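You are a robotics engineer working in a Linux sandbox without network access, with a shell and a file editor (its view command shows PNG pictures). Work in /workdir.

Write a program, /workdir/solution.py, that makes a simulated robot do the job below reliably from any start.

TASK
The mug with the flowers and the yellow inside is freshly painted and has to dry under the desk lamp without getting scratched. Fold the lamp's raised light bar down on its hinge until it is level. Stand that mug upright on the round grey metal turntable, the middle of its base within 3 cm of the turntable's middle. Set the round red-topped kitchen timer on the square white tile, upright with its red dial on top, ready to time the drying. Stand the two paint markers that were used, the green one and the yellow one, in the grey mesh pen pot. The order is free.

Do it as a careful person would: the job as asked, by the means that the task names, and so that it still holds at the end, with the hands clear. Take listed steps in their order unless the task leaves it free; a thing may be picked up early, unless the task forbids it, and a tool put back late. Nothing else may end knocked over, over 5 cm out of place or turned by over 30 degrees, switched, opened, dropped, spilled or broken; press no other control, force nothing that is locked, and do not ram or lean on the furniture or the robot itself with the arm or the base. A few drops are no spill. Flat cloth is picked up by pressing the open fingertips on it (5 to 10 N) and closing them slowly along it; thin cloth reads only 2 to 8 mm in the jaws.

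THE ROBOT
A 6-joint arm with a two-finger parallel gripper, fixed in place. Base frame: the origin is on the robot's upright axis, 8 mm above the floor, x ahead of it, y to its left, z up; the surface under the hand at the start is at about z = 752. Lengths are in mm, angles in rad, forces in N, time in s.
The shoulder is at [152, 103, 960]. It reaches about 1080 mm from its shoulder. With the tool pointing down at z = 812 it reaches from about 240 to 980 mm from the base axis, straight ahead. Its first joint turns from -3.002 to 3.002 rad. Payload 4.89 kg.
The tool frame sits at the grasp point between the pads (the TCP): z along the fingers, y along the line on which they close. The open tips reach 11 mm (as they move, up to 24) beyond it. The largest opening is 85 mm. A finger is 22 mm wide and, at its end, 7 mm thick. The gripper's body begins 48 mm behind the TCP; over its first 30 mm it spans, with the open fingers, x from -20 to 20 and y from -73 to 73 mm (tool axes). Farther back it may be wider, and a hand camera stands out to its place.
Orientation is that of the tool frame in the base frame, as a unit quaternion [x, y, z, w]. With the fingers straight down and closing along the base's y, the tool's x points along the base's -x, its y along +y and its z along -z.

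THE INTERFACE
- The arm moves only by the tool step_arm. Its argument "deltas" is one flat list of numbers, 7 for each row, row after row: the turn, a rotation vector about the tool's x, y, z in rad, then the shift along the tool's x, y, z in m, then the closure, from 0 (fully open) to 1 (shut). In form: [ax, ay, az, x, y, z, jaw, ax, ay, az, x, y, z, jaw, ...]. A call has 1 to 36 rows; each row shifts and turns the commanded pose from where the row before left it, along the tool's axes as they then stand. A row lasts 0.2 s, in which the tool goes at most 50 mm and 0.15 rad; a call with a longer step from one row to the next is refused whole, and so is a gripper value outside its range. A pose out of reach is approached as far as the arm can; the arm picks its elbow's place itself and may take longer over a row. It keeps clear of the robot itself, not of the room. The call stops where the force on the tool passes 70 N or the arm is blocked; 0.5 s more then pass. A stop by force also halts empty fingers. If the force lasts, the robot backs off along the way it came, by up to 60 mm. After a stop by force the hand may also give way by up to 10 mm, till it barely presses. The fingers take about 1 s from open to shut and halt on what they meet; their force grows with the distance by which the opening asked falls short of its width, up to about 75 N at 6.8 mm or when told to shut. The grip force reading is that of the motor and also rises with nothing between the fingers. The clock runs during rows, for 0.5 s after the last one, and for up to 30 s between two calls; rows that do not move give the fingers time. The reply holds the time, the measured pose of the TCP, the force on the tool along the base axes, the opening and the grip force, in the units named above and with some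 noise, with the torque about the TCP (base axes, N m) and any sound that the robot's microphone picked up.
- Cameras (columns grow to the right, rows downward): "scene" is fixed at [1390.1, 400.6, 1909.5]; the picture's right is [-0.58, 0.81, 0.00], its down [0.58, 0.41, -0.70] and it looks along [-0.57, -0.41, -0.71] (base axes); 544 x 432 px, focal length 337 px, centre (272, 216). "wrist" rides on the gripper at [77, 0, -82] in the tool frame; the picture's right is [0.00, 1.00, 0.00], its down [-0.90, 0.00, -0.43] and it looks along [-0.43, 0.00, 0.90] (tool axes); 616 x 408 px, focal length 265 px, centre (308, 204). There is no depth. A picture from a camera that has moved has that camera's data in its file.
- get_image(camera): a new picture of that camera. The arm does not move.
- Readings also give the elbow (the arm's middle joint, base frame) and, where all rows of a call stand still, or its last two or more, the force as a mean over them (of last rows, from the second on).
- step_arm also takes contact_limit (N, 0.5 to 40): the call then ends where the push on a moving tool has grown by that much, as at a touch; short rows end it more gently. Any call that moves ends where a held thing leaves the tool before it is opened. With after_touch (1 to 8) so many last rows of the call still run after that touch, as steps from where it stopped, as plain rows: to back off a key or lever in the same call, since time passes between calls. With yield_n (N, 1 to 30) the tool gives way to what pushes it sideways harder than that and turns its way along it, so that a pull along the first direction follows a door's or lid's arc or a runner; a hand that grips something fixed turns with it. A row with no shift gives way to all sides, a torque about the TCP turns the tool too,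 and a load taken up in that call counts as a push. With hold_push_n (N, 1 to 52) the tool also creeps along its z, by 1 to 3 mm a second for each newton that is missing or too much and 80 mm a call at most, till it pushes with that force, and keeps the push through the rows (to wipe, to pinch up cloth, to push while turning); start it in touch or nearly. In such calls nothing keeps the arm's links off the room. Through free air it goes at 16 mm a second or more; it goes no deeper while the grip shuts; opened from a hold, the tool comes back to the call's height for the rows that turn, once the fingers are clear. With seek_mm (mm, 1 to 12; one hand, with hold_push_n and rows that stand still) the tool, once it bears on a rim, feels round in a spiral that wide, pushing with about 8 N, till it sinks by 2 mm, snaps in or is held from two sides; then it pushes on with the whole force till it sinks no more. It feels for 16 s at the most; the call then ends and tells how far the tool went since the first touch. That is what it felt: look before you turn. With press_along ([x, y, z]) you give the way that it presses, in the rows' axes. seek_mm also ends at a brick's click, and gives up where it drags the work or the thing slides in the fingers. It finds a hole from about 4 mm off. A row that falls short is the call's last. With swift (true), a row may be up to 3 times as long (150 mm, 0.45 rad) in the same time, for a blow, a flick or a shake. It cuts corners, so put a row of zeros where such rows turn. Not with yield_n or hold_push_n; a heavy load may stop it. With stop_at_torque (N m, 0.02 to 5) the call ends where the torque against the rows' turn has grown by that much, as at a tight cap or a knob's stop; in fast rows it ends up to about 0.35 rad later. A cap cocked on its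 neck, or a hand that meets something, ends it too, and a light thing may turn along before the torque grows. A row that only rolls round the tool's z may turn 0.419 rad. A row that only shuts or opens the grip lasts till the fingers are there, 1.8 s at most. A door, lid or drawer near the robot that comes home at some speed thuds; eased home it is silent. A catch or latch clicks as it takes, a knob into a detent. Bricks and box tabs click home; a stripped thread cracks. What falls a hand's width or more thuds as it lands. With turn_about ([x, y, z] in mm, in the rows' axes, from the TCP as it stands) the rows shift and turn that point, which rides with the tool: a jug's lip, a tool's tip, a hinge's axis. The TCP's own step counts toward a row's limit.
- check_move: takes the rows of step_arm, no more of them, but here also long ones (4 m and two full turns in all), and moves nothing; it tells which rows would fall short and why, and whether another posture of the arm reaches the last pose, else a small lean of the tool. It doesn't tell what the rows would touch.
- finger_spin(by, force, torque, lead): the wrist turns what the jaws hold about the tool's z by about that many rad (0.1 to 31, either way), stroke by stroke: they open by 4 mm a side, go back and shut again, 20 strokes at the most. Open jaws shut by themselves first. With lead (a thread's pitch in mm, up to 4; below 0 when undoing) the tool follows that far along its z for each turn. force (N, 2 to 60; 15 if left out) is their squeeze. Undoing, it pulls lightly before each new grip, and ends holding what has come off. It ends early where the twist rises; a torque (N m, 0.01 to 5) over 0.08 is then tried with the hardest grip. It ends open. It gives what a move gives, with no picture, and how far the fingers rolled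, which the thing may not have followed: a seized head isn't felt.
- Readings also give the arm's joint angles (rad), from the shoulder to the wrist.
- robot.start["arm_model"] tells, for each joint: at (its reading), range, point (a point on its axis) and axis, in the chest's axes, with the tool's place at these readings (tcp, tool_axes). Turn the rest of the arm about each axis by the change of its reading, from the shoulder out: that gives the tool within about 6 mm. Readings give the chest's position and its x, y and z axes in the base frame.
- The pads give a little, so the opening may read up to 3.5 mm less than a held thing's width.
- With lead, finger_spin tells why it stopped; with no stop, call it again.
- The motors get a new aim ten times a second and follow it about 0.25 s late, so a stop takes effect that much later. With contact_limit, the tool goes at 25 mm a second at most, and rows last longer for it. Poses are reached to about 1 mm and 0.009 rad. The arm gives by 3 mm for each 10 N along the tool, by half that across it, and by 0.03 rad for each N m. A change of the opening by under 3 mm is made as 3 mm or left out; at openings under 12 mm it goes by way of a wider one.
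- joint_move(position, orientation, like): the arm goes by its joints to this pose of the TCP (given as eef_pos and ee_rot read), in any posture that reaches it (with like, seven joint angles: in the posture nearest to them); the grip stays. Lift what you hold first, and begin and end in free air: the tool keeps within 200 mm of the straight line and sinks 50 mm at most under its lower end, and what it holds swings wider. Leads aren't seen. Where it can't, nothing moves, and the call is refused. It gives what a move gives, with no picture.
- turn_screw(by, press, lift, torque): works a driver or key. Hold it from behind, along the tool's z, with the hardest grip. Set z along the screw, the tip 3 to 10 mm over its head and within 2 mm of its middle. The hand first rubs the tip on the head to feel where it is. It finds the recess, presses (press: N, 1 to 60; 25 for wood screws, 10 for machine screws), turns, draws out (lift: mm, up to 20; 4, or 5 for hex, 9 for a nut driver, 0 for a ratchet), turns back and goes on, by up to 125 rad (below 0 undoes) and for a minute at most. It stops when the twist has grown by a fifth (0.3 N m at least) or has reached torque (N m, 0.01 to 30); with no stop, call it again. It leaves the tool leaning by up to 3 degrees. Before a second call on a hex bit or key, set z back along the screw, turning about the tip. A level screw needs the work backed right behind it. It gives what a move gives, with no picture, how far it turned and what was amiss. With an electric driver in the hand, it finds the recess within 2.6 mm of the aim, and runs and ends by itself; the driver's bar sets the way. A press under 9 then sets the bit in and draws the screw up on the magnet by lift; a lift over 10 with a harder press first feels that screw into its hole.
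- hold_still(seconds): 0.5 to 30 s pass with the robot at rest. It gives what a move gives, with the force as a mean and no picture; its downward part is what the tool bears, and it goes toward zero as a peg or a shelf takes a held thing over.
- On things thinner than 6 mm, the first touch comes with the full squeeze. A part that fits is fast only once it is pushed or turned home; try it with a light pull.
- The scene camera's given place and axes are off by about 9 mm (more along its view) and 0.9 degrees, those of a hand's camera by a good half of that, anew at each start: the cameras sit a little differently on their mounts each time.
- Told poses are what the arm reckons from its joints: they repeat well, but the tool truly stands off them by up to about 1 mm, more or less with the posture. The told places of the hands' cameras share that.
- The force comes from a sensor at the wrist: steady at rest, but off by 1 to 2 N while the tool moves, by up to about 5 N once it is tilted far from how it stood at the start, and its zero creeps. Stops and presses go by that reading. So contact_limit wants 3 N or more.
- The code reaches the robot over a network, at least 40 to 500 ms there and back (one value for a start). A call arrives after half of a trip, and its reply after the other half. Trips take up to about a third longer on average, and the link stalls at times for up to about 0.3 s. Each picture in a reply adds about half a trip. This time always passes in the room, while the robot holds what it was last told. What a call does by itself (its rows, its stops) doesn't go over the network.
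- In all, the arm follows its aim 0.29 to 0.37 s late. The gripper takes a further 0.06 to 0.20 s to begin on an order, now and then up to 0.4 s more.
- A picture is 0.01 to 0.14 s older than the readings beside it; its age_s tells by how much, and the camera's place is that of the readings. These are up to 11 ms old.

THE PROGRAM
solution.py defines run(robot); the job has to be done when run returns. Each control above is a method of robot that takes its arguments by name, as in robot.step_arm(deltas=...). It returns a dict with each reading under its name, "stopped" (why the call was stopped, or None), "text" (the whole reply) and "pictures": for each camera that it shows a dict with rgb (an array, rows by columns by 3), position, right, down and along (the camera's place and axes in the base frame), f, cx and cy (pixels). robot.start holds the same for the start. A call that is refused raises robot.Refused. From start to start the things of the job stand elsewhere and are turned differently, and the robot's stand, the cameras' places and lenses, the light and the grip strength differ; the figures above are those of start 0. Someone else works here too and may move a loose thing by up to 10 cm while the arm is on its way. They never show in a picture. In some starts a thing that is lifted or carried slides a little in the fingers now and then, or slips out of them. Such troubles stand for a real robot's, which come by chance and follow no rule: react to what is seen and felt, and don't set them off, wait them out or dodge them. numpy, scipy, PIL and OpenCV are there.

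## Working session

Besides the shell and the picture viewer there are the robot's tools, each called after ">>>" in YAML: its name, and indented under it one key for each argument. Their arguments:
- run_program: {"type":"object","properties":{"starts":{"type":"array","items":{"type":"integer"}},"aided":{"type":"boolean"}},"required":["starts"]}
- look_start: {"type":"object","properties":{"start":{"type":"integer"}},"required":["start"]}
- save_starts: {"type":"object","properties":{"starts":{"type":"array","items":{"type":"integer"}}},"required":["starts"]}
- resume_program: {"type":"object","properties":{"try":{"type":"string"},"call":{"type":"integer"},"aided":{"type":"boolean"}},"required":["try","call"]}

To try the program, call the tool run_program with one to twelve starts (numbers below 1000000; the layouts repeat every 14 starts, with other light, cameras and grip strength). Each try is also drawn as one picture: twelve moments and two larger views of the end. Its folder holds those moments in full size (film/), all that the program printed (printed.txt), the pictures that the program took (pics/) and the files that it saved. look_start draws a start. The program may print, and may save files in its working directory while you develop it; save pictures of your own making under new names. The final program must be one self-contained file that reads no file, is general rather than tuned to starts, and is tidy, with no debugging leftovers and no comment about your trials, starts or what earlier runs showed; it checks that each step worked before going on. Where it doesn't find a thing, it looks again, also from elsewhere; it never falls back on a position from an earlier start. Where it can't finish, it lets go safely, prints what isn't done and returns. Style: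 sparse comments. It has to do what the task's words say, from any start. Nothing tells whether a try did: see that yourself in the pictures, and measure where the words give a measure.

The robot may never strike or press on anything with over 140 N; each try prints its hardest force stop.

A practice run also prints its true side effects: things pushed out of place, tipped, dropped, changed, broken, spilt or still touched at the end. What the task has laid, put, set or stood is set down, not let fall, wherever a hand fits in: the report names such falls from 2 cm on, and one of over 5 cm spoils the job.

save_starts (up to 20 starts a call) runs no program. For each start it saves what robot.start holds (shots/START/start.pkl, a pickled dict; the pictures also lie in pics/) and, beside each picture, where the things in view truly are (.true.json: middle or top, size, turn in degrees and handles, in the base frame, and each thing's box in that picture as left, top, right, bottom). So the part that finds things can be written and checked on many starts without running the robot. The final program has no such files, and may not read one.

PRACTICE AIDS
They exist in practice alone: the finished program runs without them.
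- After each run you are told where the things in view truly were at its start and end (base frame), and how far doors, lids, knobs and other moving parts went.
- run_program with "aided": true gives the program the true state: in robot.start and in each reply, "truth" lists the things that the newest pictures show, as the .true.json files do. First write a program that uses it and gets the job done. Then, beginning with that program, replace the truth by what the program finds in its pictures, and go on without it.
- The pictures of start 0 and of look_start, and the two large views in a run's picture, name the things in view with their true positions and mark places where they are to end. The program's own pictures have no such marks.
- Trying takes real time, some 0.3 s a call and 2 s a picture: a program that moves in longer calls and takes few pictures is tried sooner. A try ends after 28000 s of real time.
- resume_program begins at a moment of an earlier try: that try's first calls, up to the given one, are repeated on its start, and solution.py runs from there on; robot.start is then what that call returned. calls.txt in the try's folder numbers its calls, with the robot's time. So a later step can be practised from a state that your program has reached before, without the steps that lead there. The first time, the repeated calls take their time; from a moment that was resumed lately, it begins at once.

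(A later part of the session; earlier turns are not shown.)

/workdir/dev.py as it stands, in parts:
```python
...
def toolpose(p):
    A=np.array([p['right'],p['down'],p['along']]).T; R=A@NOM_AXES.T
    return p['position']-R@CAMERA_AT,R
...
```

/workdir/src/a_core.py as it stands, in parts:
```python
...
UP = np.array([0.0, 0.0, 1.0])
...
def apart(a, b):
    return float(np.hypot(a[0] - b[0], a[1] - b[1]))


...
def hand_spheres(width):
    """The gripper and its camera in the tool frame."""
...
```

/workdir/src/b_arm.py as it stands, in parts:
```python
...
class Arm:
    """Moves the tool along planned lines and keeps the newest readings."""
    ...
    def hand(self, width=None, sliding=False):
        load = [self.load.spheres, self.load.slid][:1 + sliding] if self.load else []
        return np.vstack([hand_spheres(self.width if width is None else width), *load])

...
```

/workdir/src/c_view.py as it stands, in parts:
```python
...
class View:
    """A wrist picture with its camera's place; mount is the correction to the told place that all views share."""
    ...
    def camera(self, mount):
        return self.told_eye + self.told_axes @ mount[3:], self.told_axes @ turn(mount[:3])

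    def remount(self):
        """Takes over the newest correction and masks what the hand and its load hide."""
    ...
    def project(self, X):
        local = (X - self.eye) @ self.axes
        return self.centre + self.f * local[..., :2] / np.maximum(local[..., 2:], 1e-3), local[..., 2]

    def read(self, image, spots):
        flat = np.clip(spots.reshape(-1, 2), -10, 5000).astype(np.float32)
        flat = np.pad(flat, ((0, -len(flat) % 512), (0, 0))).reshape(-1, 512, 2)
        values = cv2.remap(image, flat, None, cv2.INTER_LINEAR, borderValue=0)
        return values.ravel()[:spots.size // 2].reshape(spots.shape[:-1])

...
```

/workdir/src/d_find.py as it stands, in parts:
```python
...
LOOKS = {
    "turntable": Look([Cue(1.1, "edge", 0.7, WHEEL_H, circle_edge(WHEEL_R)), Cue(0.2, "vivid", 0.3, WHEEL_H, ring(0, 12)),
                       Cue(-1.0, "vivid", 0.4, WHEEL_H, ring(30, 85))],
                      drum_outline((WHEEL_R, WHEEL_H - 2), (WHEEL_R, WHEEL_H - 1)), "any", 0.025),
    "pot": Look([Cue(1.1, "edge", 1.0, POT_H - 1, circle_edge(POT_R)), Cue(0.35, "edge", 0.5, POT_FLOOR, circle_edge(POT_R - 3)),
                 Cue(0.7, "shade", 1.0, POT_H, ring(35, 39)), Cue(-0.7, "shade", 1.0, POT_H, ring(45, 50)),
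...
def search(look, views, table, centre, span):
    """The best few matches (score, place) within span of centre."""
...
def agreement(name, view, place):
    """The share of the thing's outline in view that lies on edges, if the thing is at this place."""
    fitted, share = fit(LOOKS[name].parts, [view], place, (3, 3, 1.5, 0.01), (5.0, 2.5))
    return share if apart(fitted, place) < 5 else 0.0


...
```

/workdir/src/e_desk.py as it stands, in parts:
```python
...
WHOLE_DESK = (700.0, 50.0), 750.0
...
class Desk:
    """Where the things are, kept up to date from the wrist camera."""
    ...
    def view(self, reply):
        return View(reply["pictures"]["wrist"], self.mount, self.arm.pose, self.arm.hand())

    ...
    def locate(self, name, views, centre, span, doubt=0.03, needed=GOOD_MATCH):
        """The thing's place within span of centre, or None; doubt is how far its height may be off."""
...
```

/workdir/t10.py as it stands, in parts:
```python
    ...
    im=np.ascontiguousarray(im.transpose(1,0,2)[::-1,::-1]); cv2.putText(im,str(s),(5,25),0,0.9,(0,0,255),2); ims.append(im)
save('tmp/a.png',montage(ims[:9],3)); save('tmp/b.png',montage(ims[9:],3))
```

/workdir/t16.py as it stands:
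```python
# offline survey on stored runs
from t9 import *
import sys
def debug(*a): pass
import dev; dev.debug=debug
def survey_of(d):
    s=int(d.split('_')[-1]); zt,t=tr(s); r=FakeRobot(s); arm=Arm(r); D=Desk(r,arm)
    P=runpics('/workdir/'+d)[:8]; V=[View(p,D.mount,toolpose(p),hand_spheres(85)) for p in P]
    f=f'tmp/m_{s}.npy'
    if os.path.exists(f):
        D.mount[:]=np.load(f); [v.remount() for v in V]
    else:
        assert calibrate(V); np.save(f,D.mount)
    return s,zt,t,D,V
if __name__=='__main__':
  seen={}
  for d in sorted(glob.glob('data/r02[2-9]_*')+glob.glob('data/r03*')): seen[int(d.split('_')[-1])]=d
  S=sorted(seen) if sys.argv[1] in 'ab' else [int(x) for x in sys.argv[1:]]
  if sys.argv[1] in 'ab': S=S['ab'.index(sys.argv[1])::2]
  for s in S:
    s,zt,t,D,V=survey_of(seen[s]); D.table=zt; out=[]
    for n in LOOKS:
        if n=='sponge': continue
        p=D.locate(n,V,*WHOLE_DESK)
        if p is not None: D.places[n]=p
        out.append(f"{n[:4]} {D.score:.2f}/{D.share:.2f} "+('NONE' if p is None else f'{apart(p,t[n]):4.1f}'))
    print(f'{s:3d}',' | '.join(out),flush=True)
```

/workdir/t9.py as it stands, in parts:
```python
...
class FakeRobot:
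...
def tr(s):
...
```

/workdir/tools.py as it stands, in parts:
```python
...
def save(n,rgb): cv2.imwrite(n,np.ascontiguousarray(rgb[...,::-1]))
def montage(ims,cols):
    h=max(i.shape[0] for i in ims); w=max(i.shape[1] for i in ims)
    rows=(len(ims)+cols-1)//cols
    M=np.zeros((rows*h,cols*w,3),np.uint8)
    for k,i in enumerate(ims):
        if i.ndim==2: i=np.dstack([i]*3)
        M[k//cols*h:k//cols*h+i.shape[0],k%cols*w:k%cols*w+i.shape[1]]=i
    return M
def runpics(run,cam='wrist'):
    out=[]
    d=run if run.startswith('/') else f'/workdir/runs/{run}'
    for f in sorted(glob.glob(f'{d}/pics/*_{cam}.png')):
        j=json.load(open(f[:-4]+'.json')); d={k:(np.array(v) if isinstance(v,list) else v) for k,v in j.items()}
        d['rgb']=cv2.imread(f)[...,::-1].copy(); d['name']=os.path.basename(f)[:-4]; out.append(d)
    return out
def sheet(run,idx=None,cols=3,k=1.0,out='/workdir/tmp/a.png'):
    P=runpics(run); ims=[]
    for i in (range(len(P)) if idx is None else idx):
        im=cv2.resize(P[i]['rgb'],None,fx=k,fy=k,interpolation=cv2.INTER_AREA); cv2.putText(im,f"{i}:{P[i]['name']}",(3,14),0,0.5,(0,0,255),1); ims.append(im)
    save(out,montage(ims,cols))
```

```bash
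cd /workdir && ls runs/032_start82 runs/032_start82/pics | head -80; cut -c1-220 runs/032_start82/log.txt | head -80
```

```text
runs/032_start82:
calls.txt
film
film.png
glance01.pkl
glance02.pkl
glance03.pkl
glance04.pkl
glance05.pkl
log.txt
pics
printed.txt
solution.py

runs/032_start82/pics:
000_scene.json
000_scene.png
000_wrist.json
000_wrist.png
003_wrist.json
003_wrist.png
007_wrist.json
007_wrist.png
010_wrist.json
010_wrist.png
014_wrist.json
014_wrist.png
017_wrist.json
017_wrist.png
022_wrist.json
022_wrist.png
025_wrist.json
025_wrist.png
029_wrist.json
029_wrist.png
033_wrist.json
033_wrist.png
037_wrist.json
037_wrist.png
040_wrist.json
040_wrist.png
044_wrist.json
044_wrist.png
047_wrist.json
047_wrist.png
051_wrist.json
051_wrist.png
054_wrist.json
054_wrist.png
059_wrist.json
059_wrist.png
062_wrist.json
062_wrist.png
066_wrist.json
066_wrist.png
070_wrist.json
070_wrist.png
073_wrist.json
073_wrist.png
077_wrist.json
077_wrist.png
080_wrist.json
080_wrist.png
084_wrist.json
084_wrist.png
087_wrist.json
087_wrist.png
092_wrist.json
092_wrist.png
095_wrist.json
095_wrist.png
099_wrist.json
099_wrist.png
102_wrist.json
102_wrist.png
107_wrist.json
107_wrist.png
111_wrist.json
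111_wrist.png
117_wrist.json
table 761.04 [761.13 760.95] True [ 0.08 -0.14  0.09  0.03  1.02  0.33]
table 761.25 [761.18 760.98 761.25 763.06 762.59] True [ 0.08 -0.14  0.09  0.03  1.02  0.33]
survey turntable [889.75 153.93 761.25  -0.  ] 0.92
survey pot [523.96 -43.67 761.24   0.  ] 0.89
survey tile None 0.56
survey timer [ 642.84 -282.46  761.25    0.  ] 0.95
survey mug [831.27 401.7  761.24   0.79] 0.97
survey green marker [527.09 108.08 761.25  -0.83] 0.86
survey yellow marker [615.66 189.21 761.25  -0.83] 0.85
survey lamp [ 701.39 -408.    761.25    0.74] 1.01
survey sponge [ 617.81 -109.45  761.25    1.  ] 0.99
  still_there lamp 0.9
  review lamp [-1.14  0.87  0.    0.  ] 1.04 0.9
lamp [ 700.6  -407.1   761.21] [42.73 59.85]
survey tile None 0.57
survey tile None 0.58
TROUBLE the tile is not to be seen 120.2 85.2 [ 684.5  399.6 1140.1]
  still_there turntable 0.52
  review turntable None 0.67 0.9
  still_there turntable 0.38
  review turntable None 0.57 0.9
  still_there turntable 0.94
  review turntable [2.73 0.37 0.   0.  ] 0.96 0.92
  still_there mug 0.92
  review mug [ 0.32 -1.26 -0.    0.  ] 0.96 1.0
  move mug 0.83 33.0 [836.23 438.69 847.74] [ -4.89  -0.   -17.19] 8.5
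  still_there mug 0.98
  review mug [-1.38 -0.71  0.    0.  ] 0.94 0.98
  touch None
  still_there mug 0.9
  gripped mug 7.1 51.4 153.2
  move turntable 0.26 33.0 [886.91 192.92 909.8 ] [  9.87   0.4  -17.14] 90.0
  still_there turntable 0.0
  review turntable None 0.43 0.98
  still_there turntable 0.0
  review turntable None 0.25 0.98
  still_there turntable 0.0
  review turntable None 0.35 0.98
  still_there turntable 0.71
  review turntable None 0.49 0.98
  move turntable 0.26 33.0 [886.91 192.92 909.8 ] [  9.87   0.4  -17.14] 90.0
  still_there turntable 0.64
  review turntable None 0.53 0.98
  put touch -0.1 7.1 [-0.8, -0.5, -2.2]
  still_there turntable 0.0
  move turntable 0.26 33.0 [886.91 192.92 909.8 ] [  9.87   0.4  -17.14] 90.0
  still_there turntable 0.35
  review turntable None 0.45 0.98
  still_there turntable 0.0
  review turntable None 0.25 0.98
  still_there turntable 0.0
  review turntable None 0.4 0.98
  still_there turntable 0.0
  review turntable None 0.28 0.98
  still_there turntable 0.75
  review turntable None 0.71 0.98
  move turntable 0.26 33.0 [886.91 192.92 909.8 ] [  9.87   0.4  -17.14] 90.0
  still_there turntable 0.0
  review turntable None 0.41 0.98
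  put touch -0.0 7.1 [-0.7, -0.1, -2.0]
  still_there turntable 0.64
  still_there mug 0.92
  review mug [ 4.04  2.2  -0.1   0.09] 0.92 0.94
  still_there turntable 0.52
  review turntable None 0.22 0.94
  still_there turntable 0.0
  review turntable None 0.24 0.94
  still_there turntable 0.29
  review turntable None 0.37 0.94
  still_there turntable 0.75
  review turntable None 0.33 0.94
stands_on mug 5.03
  still_there pot 0.92
  review pot [1.57 0.42 0.   0.  ] 1.09 0.94
  still_there green marker 1.0
  review green marker [ 1.25 -0.88 -0.   -0.  ] 1.05 1.0
  move green marker 0.0 34.0 [487.36 151.72 786.49] [-47.37   0.   -35.52] 31.18
  still_there green marker 1.0
  review green marker [-1.19  0.16 -0.   -0.  ] 0.99 1.0
  touch 0.31
```

```bash
cd /workdir && python3 -c "
from tools import *
sheet('032_start82',list(range(0,9)),3,1.0)
"; cat t9.py | head -40; cat dev.py
```

```text
from dev import *
class FakeRobot:
    def __init__(s,n): s.start=load(n)
def tr(s):
    T=truth(s); t={}
    c=lambda n: np.array(T[n].get('centre',T[n].get('top')),float)
    zt=T['test tile']['foot_top_z'][0]
    h=np.radians(T['daisy mug']['yaw']+180)
    t['mug']=np.r_[at_height(c('daisy mug')-21*heading(h),zt),wrap(h)]
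    t['turntable']=np.r_[at_height(c('middle of the banding wheel'),zt),0]
    t['timer']=np.r_[at_height(c('kitchen timer'),zt),0]
    t['pot']=np.r_[at_height(c('pen pot'),zt),0]
    t['tile']=np.r_[at_height(c('test tile'),zt),np.radians(T['test tile']['yaw'])]
    for k,n in (('green marker','new green paint marker'),('yellow marker','yellow paint marker')): t[k]=np.r_[at_height(c(n),zt),np.radians(T[n]['yaw']+90)]
    L=T['light bar of the lamp']; t['lamp']=np.r_[at_height(L['pivot'],zt),bearing(c('middle of the banding wheel')-np.array(L['pivot']))-np.radians(28.5)]
    return zt,t
if __name__=='__main__':
  for s in range(14):
    zt,t=tr(s); arm=Arm(FakeRobot(s)); d=Desk(FakeRobot(s),arm); d.table=zt; d.places=t
    place=t['mug']; print(s,'r',round(np.hypot(*place[:2])),'handle-rad',round(np.degrees(wrap(place[3]-bearing(place)))),'to wheel',round(apart(place,t['turntable'])))
    for side in (1,-1):
      for off in (0.6,0.75):
        row=[]
        out=place[3]+side*off; yaw=out-side*np.pi/2
        for tilt in (0.4,0.55,0.7):
          for depth in (30,38,45):
            R=tool_frame(yaw,tilt)
            pinch = place[:3] + heading(out) * (MUG_R - MUG_WALL / 2) + UP * (MUG_H - depth)
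            pinch += heading(yaw) * (depth*0.55 * np.sin(tilt) - 11 * np.cos(tilt))
            m=from_above(0,32.,(pinch - R @ corner(MUG_WALL), R),70)
            row.append(arm.clearances([m.ready,m.pose,m.leave],d.obstacles('table'),arm.hand(m.width)).min())
        print('   side',side,'off',off,'swing',round(wrap(yaw-bearing(place)),2),np.round(row,0))
import sys,glob,time
from tools import *
src=''.join(open(f).read() for f in sorted(glob.glob('/workdir/src/[a-w]_*.py')))
exec(compile(src,'all','exec'))
NOM_AXES=np.array([[0,1,0],[-0.9029,0,-0.4299],[-0.4299,0,0.9029]]).T
def toolpose(p):
    A=np.array([p['right'],p['down'],p['along']]).T; R=A@NOM_AXES.T
    return p['position']-R@CAMERA_AT,R
def mkviews(run,width=85):
    mount=np.zeros(6)
    return [View(p,mount,toolpose(p),hand_spheres(width)) for p in runpics(run)]
RUNS={s:(f'009_start{s}' if s in(2,5) else f'010_start{s}')+'/../'+(f'009_start{s}' if s in(2,5) else f'010_start{s}') for s in range(1,15)}
def data(s):
    run=f'/workdir/data/s{s}'
    P=runpics(run); mount=np.zeros(6); f=f'/workdir/tmp/mount{s}.npy'
    if os.path.exists(f): mount[:]=np.load(f)
    V=[View(p,mount,toolpose(p),hand_spheres(85)) for p in P]
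    T=truth(s); t={}
    c=lambda n: np.array(T[n].get('centre',T[n].get('top')),float)
    zt=t['table']=T['test tile']['foot_top_z'][0]
    h=np.radians(T['daisy mug']['yaw']+180)
    t['mug']=np.r_[at_height(c('daisy mug')-21*heading(h),zt),h]
    t['wheel']=np.r_[at_height(c('middle of the banding wheel'),zt),0]
    t['timer']=np.r_[at_height(c('kitchen timer'),zt),0]
    t['pot']=np.r_[at_height(c('pen pot'),zt),0]
    t['tile']=np.r_[at_height(c('test tile'),zt),np.radians(T['test tile']['yaw'])]
    for k,n in (('green','new green paint marker'),('yellow','yellow paint marker')): t[k]=np.r_[at_height(c(n),zt),np.radians(T[n]['yaw']+90)]
    L=T['light bar of the lamp']; t['lamp']=np.r_[at_height(L['pivot'],zt),bearing(np.cross(UP,L['axis']))]
    t['lamp'][3]=bearing(c('middle of the banding wheel')-np.array(L['pivot']))-np.radians(28.5)
    return V,t
```

View /workdir/tmp/a.png

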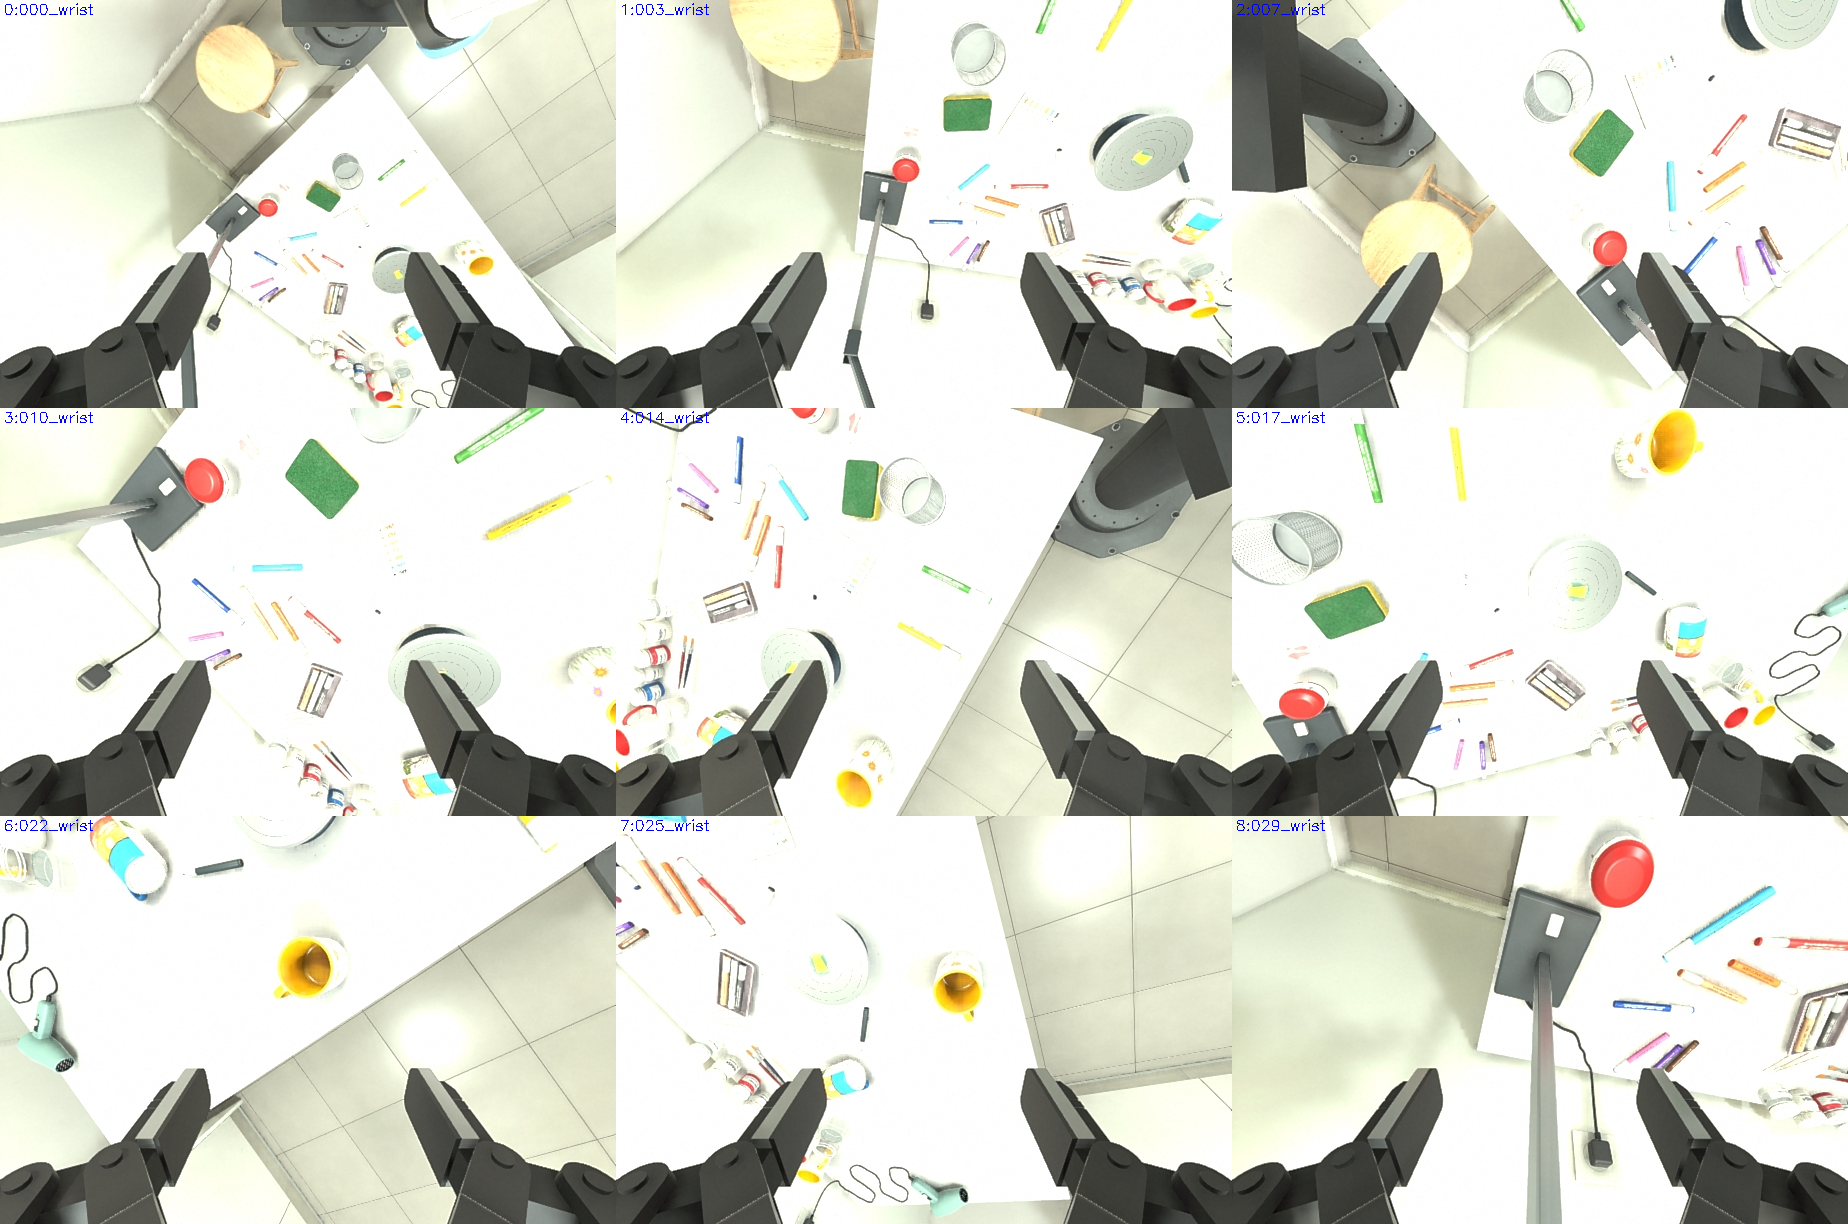

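```bash
cd /workdir && cat > t17.py <<'E'
from t16 import *
s,zt,t,D,V=survey_of('data/r032_82')
print(t['tile'])
P=runpics('/workdir/data/r032_82'); V=[View(p,D.mount,toolpose(p),hand_spheres(85)) for p in P[:26]]
ims=[]
xs=np.arange(-90,90,0.6)
X=np.dstack([*np.meshgrid(t['tile'][0]+xs,t['tile'][1]+xs),np.full((len(xs),len(xs)),zt+6)])
for i,v in enumerate(V):
    sp,d=v.project(X)
    if v.read(v.free,sp).mean()<0.5: continue
    im=cv2.remap(v.rgb,sp.astype(np.float32),None,cv2.INTER_CUBIC)
    im=np.clip(255-(255-im.astype(float))*2.5,0,255).astype(np.uint8)
    cv2.putText(im,f'{i} {np.round(v.eye-t["tile"][:3])}',(3,14),0,0.5,(0,0,255),1); ims.append(im)
sc=runpics('/workdir/data/r032_82','scene')[0]
v=View(sc,np.zeros(6),toolpose(P[0]),hand_spheres(85)); sp,d=v.project(X)
im=cv2.remap(v.rgb,sp.astype(np.float32),None,cv2.INTER_CUBIC); ims.append(im)
save('tmp/a.png',montage(ims,6))
save('tmp/b.png',cv2.resize(sc['rgb'],None,fx=2,fy=2,interpolation=cv2.INTER_CUBIC))
E
python3 t17.py
```

```text
[721.          -6.         761.           0.57595865]
```

View /workdir/tmp/a.png

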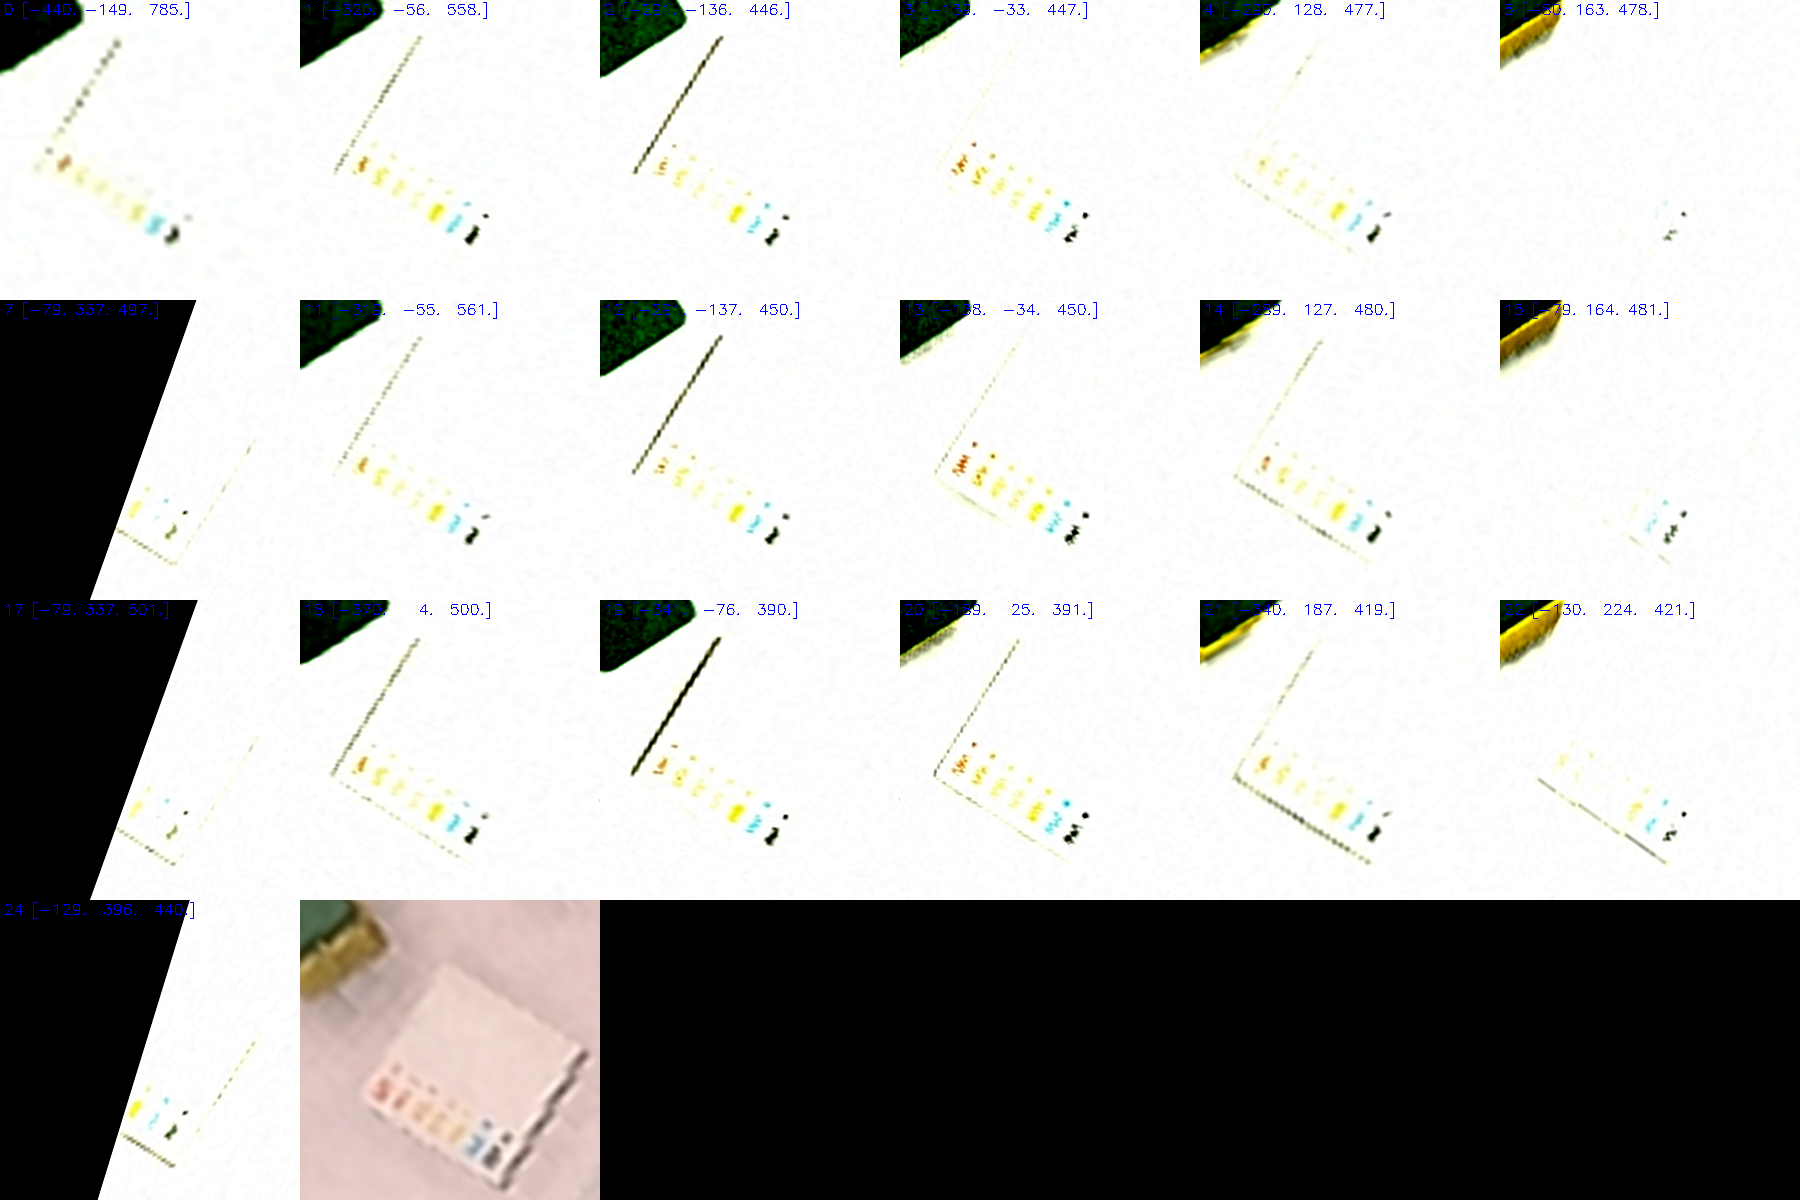

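View /workdir/tmp/b.png

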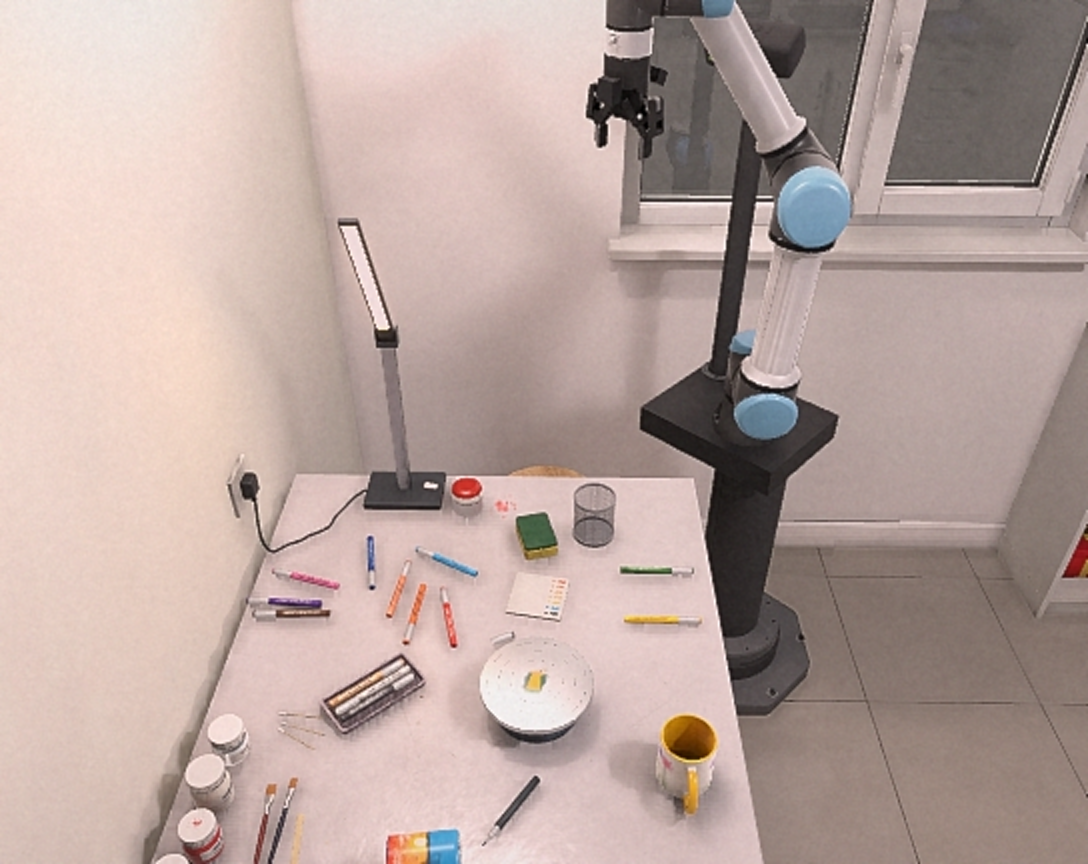

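```bash
cd /workdir && cat > t18.py <<'E'
from t9 import *
import sys
import dev; dev.debug=lambda *a: None
def aligned(D,view,names):
    marks=[]
    for name in names:
        place=D.places[name]
        m=search(LOOKS[name],[view],place[2],place,70)
        if m:
            score,seen=max(m,key=lambda x:x[0])
            if score>0.6:
                top=UP*LOOKS[name].cues[0].height
                marks.append((place[:3]+top,view.project(seen[:3]+top)[0],name,score))
    X=np.array([m[0] for m in marks]); S=np.array([m[1] for m in marks])
    spread=np.array([0.015]*3+[10.]*3)
    def misses(m):
        view.eye,view.axes=view.camera(m)
        return np.r_[(view.project(X)[0]-S).ravel(),0.5*m/spread]
    r=least_squares(misses,np.zeros(6),loss='soft_l1',f_scale=0.5,x_scale=spread)
    view.mount[:]=r.x; view.remount()
    return marks,np.abs(r.fun[:-6]).reshape(-1,2).max(1)
if __name__=='__main__':
  for s in range(int(sys.argv[1]),int(sys.argv[2])):
    zt,t=tr(s); r=FakeRobot(s); arm=Arm(r); D=Desk(r,arm); D.table=zt; D.places=dict(t)
    v=View(r.start['pictures']['scene'],np.zeros(6),arm.pose,arm.hand())
    marks,res=aligned(D,v,['timer','mug','pot','lamp'])
    out=[' '.join(f'{m[2][:3]}{m[3]:.2f}/{e:.1f}' for m,e in zip(marks,res))]
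    for n in ('tile','turntable'):
        D.share=0
        p=D.locate(n,[v],*WHOLE_DESK)
        out.append(f"{n[:4]} {D.score:.2f}/{D.share:.2f} "+('NONE' if p is None else f'{apart(p,t[n]):4.1f}')+f' agr {agreement(n,v,t[n]):.2f}')
    print(f'{s:3d}',' | '.join(out),flush=True)
E
export OMP_NUM_THREADS=1; (timeout 500 python3 t18.py 40 64 > tmp/o1.txt &  timeout 500 python3 t18.py 80 104 > tmp/o2.txt; wait); cat tmp/o1.txt tmp/o2.txt
```

```text
 40 tim0.99/1.7 mug1.03/0.0 pot1.13/0.1 lam0.95/0.8 | tile 1.09/1.00  0.7 agr 1.00 | turn 0.98/0.98  1.9 agr 0.94
 41 tim1.00/0.1 mug1.02/0.1 pot1.10/0.2 | tile 0.99/1.00  2.9 agr 1.00 | turn 0.89/0.94  4.0 agr 0.94
 42 tim0.89/0.3 mug0.96/0.2 pot0.81/12.0 lam1.01/0.6 | tile 0.96/0.96  4.9 agr 0.94 | turn 0.97/1.00  0.7 agr 1.00
 43 tim0.91/0.4 mug0.97/0.1 pot1.04/0.3 lam1.03/0.5 | tile 1.05/1.00  1.1 agr 1.00 | turn 0.87/0.94  2.0 agr 0.96
 44 tim0.95/0.2 mug0.90/0.2 pot1.11/0.3 lam1.05/0.4 | tile 0.93/1.00  1.3 agr 1.00 | turn 0.98/0.98  0.6 agr 0.98
 45 tim0.99/0.3 mug1.04/0.2 pot0.97/0.2 lam1.01/0.4 | tile 1.07/1.00  2.8 agr 1.00 | turn 1.05/1.00  3.9 agr 1.00
 46 tim0.83/0.3 mug1.03/0.1 pot1.11/0.2 lam1.00/0.8 | tile 0.98/1.00  1.9 agr 1.00 | turn 0.97/1.00  2.6 agr 1.00
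 47 tim0.91/0.3 mug0.96/0.1 pot0.94/0.1 lam0.99/0.4 | tile 0.87/0.94  3.4 agr 0.92 | turn 0.85/0.90  0.5 agr 0.90
 48 tim0.84/0.2 mug0.99/0.1 pot0.97/0.2 lam0.97/0.6 | tile 1.07/1.00  2.9 agr 1.00 | turn 0.97/0.92  2.7 agr 0.90
 49 tim1.00/0.7 mug1.00/0.5 pot1.11/0.4 lam0.94/0.6 | tile 1.10/1.00  0.9 agr 1.00 | turn 0.96/0.92  3.6 agr 0.92
 50 tim0.94/0.2 mug1.00/0.2 pot0.76/0.3 lam0.96/0.2 | tile 0.60/0.00 NONE agr 0.23 | turn 0.75/0.69  2.0 agr 0.67
 51 tim0.98/0.6 mug0.97/0.2 pot0.90/0.4 lam1.00/0.6 | tile 0.76/1.00  1.2 agr 1.00 | turn 0.73/0.00 NONE agr 0.98
 52 tim0.99/0.2 mug0.89/0.2 pot1.08/0.2 lam1.03/0.1 | tile 0.93/1.00  2.3 agr 1.00 | turn 1.01/0.94  0.6 agr 0.94
 53 tim0.85/0.2 mug1.02/0.1 pot1.07/0.1 lam0.97/0.3 | tile 1.05/1.00  1.7 agr 1.00 | turn 1.03/0.98  1.8 agr 0.98
 54 tim0.90/0.2 mug0.93/0.1 pot0.93/0.3 lam1.00/0.1 | tile 1.01/1.00  1.5 agr 1.00 | turn 1.04/0.96  3.3 agr 0.96
 55 tim0.94/0.2 mug0.89/0.1 pot0.91/0.2 lam1.06/0.4 | tile 0.87/1.00  2.6 agr 1.00 | turn 1.02/0.98  1.8 agr 0.98
 56 tim0.85/0.1 mug0.99/0.0 pot0.90/0.2 lam0.93/0.2 | tile 0.88/0.96  3.1 agr 0.94 | turn 0.92/0.88  1.7 agr 0.90
 57 tim1.01/0.1 mug0.92/0.3 pot1.04/0.4 lam0.97/0.1 | tile 1.04/0.98  3.1 agr 0.98 | turn 1.00/0.96  1.9 agr 0.96
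 58 tim0.96/0.8 mug0.98/0.1 pot1.06/0.3 lam1.01/0.4 | tile 0.97/0.96  1.0 agr 1.00 | turn 0.93/1.00  2.1 agr 1.00
 59 tim0.92/1.0 mug1.05/0.1 pot1.03/0.1 lam1.00/0.2 | tile 0.65/0.00 NONE agr 0.25 | turn 0.97/0.98  1.9 agr 0.98
 60 tim0.99/0.5 mug0.90/0.1 pot1.10/0.2 lam1.01/0.3 | tile 1.06/1.00  1.5 agr 1.00 | turn 1.02/0.98  2.0 agr 0.98
 61 tim0.78/0.2 mug0.95/0.2 pot0.92/0.2 lam0.96/0.7 | tile 0.55/0.00 NONE agr 0.85 | turn 0.92/0.98  0.5 agr 0.98
 62 tim0.86/0.6 mug0.99/0.4 pot1.12/0.3 lam0.95/0.6 | tile 0.95/0.90  1.4 agr 0.94 | turn 0.94/0.94  4.6 agr 0.96
 63 tim0.88/0.7 mug0.97/0.2 pot0.91/12.5 lam0.98/0.3 | tile 0.97/0.98  4.2 agr 0.98 | turn 0.92/0.92  3.2 agr 0.96
 80 tim0.93/0.2 mug0.86/0.1 pot0.92/0.3 lam0.98/0.5 | tile 0.94/1.00  2.3 agr 1.00 | turn 0.75/0.98  2.5 agr 1.00
 81 tim0.96/0.1 mug0.93/0.1 pot1.10/0.1 lam1.03/0.1 | tile 1.01/1.00  2.1 agr 1.00 | turn 1.03/0.98  2.8 agr 0.98
 82 tim0.97/0.5 mug0.99/0.0 pot1.12/0.4 lam0.95/1.1 | tile 1.06/1.00  1.6 agr 1.00 | turn 0.88/0.96  1.0 agr 0.96
 83 tim0.95/0.2 mug0.89/0.1 pot0.77/0.3 lam1.05/0.3 | tile 0.86/1.00  2.6 agr 1.00 | turn 1.01/0.96  2.5 agr 0.96
 84 tim0.82/0.3 mug1.02/0.1 pot0.68/0.2 lam0.97/0.3 | tile 0.95/1.00  2.4 agr 1.00 | turn 0.92/0.92  2.3 agr 0.92
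 85 tim0.96/0.1 mug0.93/0.1 pot1.02/0.4 lam0.99/0.6 | tile 0.93/1.00  3.6 agr 1.00 | turn 1.01/1.00  1.3 agr 1.00
 86 tim0.85/0.3 mug0.92/0.1 pot1.03/0.1 lam1.00/0.3 | tile 0.57/0.00 NONE agr 0.81 | turn 0.72/0.00 NONE agr 0.77
 87 tim0.93/0.2 mug0.87/0.2 pot0.91/0.4 lam1.04/0.1 | tile 1.02/1.00  4.3 agr 1.00 | turn 1.03/0.98  6.2 agr 0.00
 88 tim0.94/0.2 mug1.00/0.3 pot1.12/0.3 lam0.99/0.2 | tile 1.05/1.00  0.9 agr 1.00 | turn 1.04/0.96  2.7 agr 0.96
 89 tim0.99/0.6 mug0.96/0.4 pot1.11/0.5 lam0.87/2.3 | tile 0.91/0.58  4.1 agr 0.58 | turn 0.92/0.98  0.3 agr 0.98
 90 tim0.89/0.0 mug0.91/0.3 pot0.93/0.3 lam1.00/0.3 | tile 1.09/1.00  1.6 agr 1.00 | turn 0.89/0.96  1.7 agr 0.94
 91 tim1.00/0.1 mug0.88/0.1 pot1.00/0.0 lam1.05/0.2 | tile 0.98/1.00  1.1 agr 1.00 | turn 1.01/0.94  1.0 agr 0.96
 92 tim0.99/0.2 mug0.93/0.2 pot0.98/0.7 lam1.04/0.2 | tile 1.07/1.00  1.8 agr 1.00 | turn 1.00/0.98  2.7 agr 0.98
 93 tim1.00/0.6 mug0.98/0.1 pot1.13/0.1 lam0.96/0.3 | tile 1.10/1.00  1.0 agr 1.00 | turn 0.98/0.96  2.4 agr 0.94
 94 tim0.90/0.3 mug0.98/0.1 pot0.94/0.2 lam0.98/0.3 | tile 0.91/0.92  1.2 agr 0.92 | turn 0.89/0.88  2.7 agr 0.90
 95 tim0.95/0.4 mug0.92/0.1 pot1.06/0.4 lam1.00/0.5 | tile 0.91/1.00  2.1 agr 1.00 | turn 0.96/1.00  0.6 agr 1.00
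 96 tim0.93/0.5 mug0.97/0.1 pot1.07/0.2 lam1.00/0.4 | tile 0.95/1.00  2.2 agr 1.00 | turn 0.83/0.88  1.8 agr 0.88
 97 tim1.03/0.7 mug0.94/0.1 pot1.03/0.3 lam0.93/0.3 | tile 0.98/1.00  1.2 agr 1.00 | turn 1.01/0.98  2.6 agr 0.96
 98 tim0.94/0.6 mug0.97/0.0 pot0.71/0.1 lam0.98/0.3 | tile 0.95/0.98  2.3 agr 0.98 | turn 0.91/1.00  1.7 agr 1.00
 99 tim0.94/0.2 mug0.97/0.1 pot1.04/0.1 lam1.02/0.3 | tile 0.87/0.96  0.9 agr 0.94 | turn 0.75/1.00  1.0 agr 1.00
100 tim0.93/0.2 mug0.88/0.0 pot0.99/0.1 lam1.03/0.2 | tile 1.07/1.00  1.3 agr 1.00 | turn 0.79/1.00  0.7 agr 1.00
101 tim0.96/0.5 mug0.97/0.4 pot0.86/0.3 lam0.99/0.3 | tile 0.83/1.00  2.3 agr 1.00 | turn 0.83/0.96  3.4 agr 0.98
102 tim0.96/0.4 mug1.03/0.1 pot1.16/0.1 lam0.99/0.3 | tile 0.97/1.00  1.8 agr 1.00 | turn 1.05/0.92  2.7 agr 0.92
103 tim0.91/0.4 mug1.00/0.0 pot0.94/0.2 lam0.96/0.7 | tile 0.85/0.85  2.8 agr 0.85 | turn 0.95/0.90  2.7 agr 0.90
```

```bash
cd /workdir && for s in 54 42 60; do echo == $s; cat runs/032_start$s/printed.txt; grep -n -B6 -A8 TROUBLE runs/032_start$s/log.txt | cut -c1-200; done
```

```text
== 54
Trouble: the arm was stopped (stopped in row 3: the held thing left the tool; the commanded pose is now the measured one).
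Done.
77-  move yellow marker 0.0 34.0 [574.94 233.85 786.52] [-47.38   0.   -35.52] 31.18
78-  still_there yellow marker 1.0
79-  review yellow marker [-0.19  0.58 -0.    0.  ] 1.01 1.0
80-  touch 0.18
81-  still_there yellow marker 0.89
82-  gripped yellow marker 12.9 35.3 226.7
83:TROUBLE the arm was stopped (stopped in row 3: the held thing left the tool; the commanded pose is now the measured one) 228.0 0.0 [574.4 234.3 816.4]
84-  still_there pot 0.9
85-  review pot [ 0.27  0.07 -0.   -0.  ] 1.08 0.79
86-  still_there yellow marker 1.0
87-  review yellow marker [-1.99  1.8  -0.18  0.  ] 1.09 1.0
88-  move yellow marker 0.0 34.0 [572.38 236.7  786.52] [-47.17  -0.   -35.52] 31.18
89-  still_there yellow marker 0.97
90-  review yellow marker [ 0.16  0.15 -0.    0.  ] 1.01 1.0
91-  touch 0.08
== 42
Trouble: the arm was stopped (stopped in row 6: the held thing left the tool; the commanded pose is now the measured one).
Done.
59-  move green marker 0.0 34.0 [499.26 124.   778.29] [-45.42  -0.   -35.52] 31.18
60-  still_there green marker 0.97
61-  review green marker [-0.78  0.67 -0.   -0.  ] 1.06 0.97
62-  touch -1.09
63-  still_there green marker 0.7
64-  gripped green marker 12.8 85.5 187.8
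65:TROUBLE the arm was stopped (stopped in row 6: the held thing left the tool; the commanded pose is now the measured one) 192.3 0.0 [531.9  35.4 808.7]
66-  MOVED green marker [-17.73  45.35   1.09   0.  ] 1.09 1.0
67-  still_there pot 1.0
68-  review pot [-0.09 -0.14  0.   -0.  ] 1.18 0.67
69-  still_there green marker 1.0
70-  review green marker [ 0.05 -0.34  0.    0.  ] 1.12 1.0
71-  move green marker 0.0 34.0 [514.05  80.28 778.29] [-44.98   0.   -35.52] 31.18
72-  still_there green marker 1.0
73-  review green marker [-0.63  0.45 -0.   -0.  ] 1.06 1.0
== 60
Trouble: the arm was stopped (stopped in row 6: the held thing left the tool; the commanded pose is now the measured one).
Trouble: the arm was stopped (stopped in row 6: the held thing left the tool; the commanded pose is now the measured one).
Done.
71-  review green marker [-0.1   0.25  0.   -0.  ] 1.11 1.0
72-  move green marker 0.0 34.0 [454.22 167.21 788.3 ] [-45.33  -0.   -35.52] 31.18
73-  still_there green marker 0.86
74-  review green marker [ 0.06  0.6   0.   -0.  ] 1.03 0.86
75-  touch -0.2
76-  gripped green marker 12.8 97.6 225.1
77:TROUBLE the arm was stopped (stopped in row 6: the held thing left the tool; the commanded pose is now the measured one) 227.0 0.0 [454.1 166.9 817.9]
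78-  still_there pot 0.96
79-  review pot [ 0.92 -0.14 -0.    0.  ] 1.18 0.81
80-  still_there green marker 0.0
81-  review green marker [-3.93 -3.47  0.2  -0.  ] 1.13 0.81
82-  move green marker 0.0 34.0 [449.94 163.28 788.3 ] [-45.39  -0.   -35.52] 31.18
83-  still_there green marker 0.0
84-  review green marker [ 0.27  0.98  0.   -0.  ] 1.06 0.59
85-  touch -0.5
--
88-  review green marker [ 0.01  0.16  0.   -0.  ] 1.12 0.76
89-  move green marker 0.0 34.0 [449.98 163.48 788.3 ] [-45.43  -0.   -35.52] 31.18
90-  still_there green marker 0.59
91-  review green marker [ 0.36  0.4   0.   -0.  ] 1.06 0.59
92-  touch -0.3
93-  gripped green marker 12.8 97.7 274.1
94:TROUBLE the arm was stopped (stopped in row 6: the held thing left the tool; the commanded pose is now the measured one) 278.6 0.0 [508.9 109.8 818.7]
95-  MOVED green marker [-29.18  32.43   0.3    0.01] 1.07 0.98
96-  still_there pot 0.96
97-  review pot [ 0.27  0.16  0.   -0.  ] 1.18 0.77
98-  still_there green marker 1.0
99-  review green marker [-0.1   0.11 -0.   -0.  ] 1.11 1.0
100-  move green marker 0.0 34.0 [479.47 141.39 788.3 ] [-44.72   0.   -35.52] 31.18
101-  still_there green marker 0.84
102-  review green marker [ 0.23  0.64  0.   -0.01] 1.03 0.84
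```

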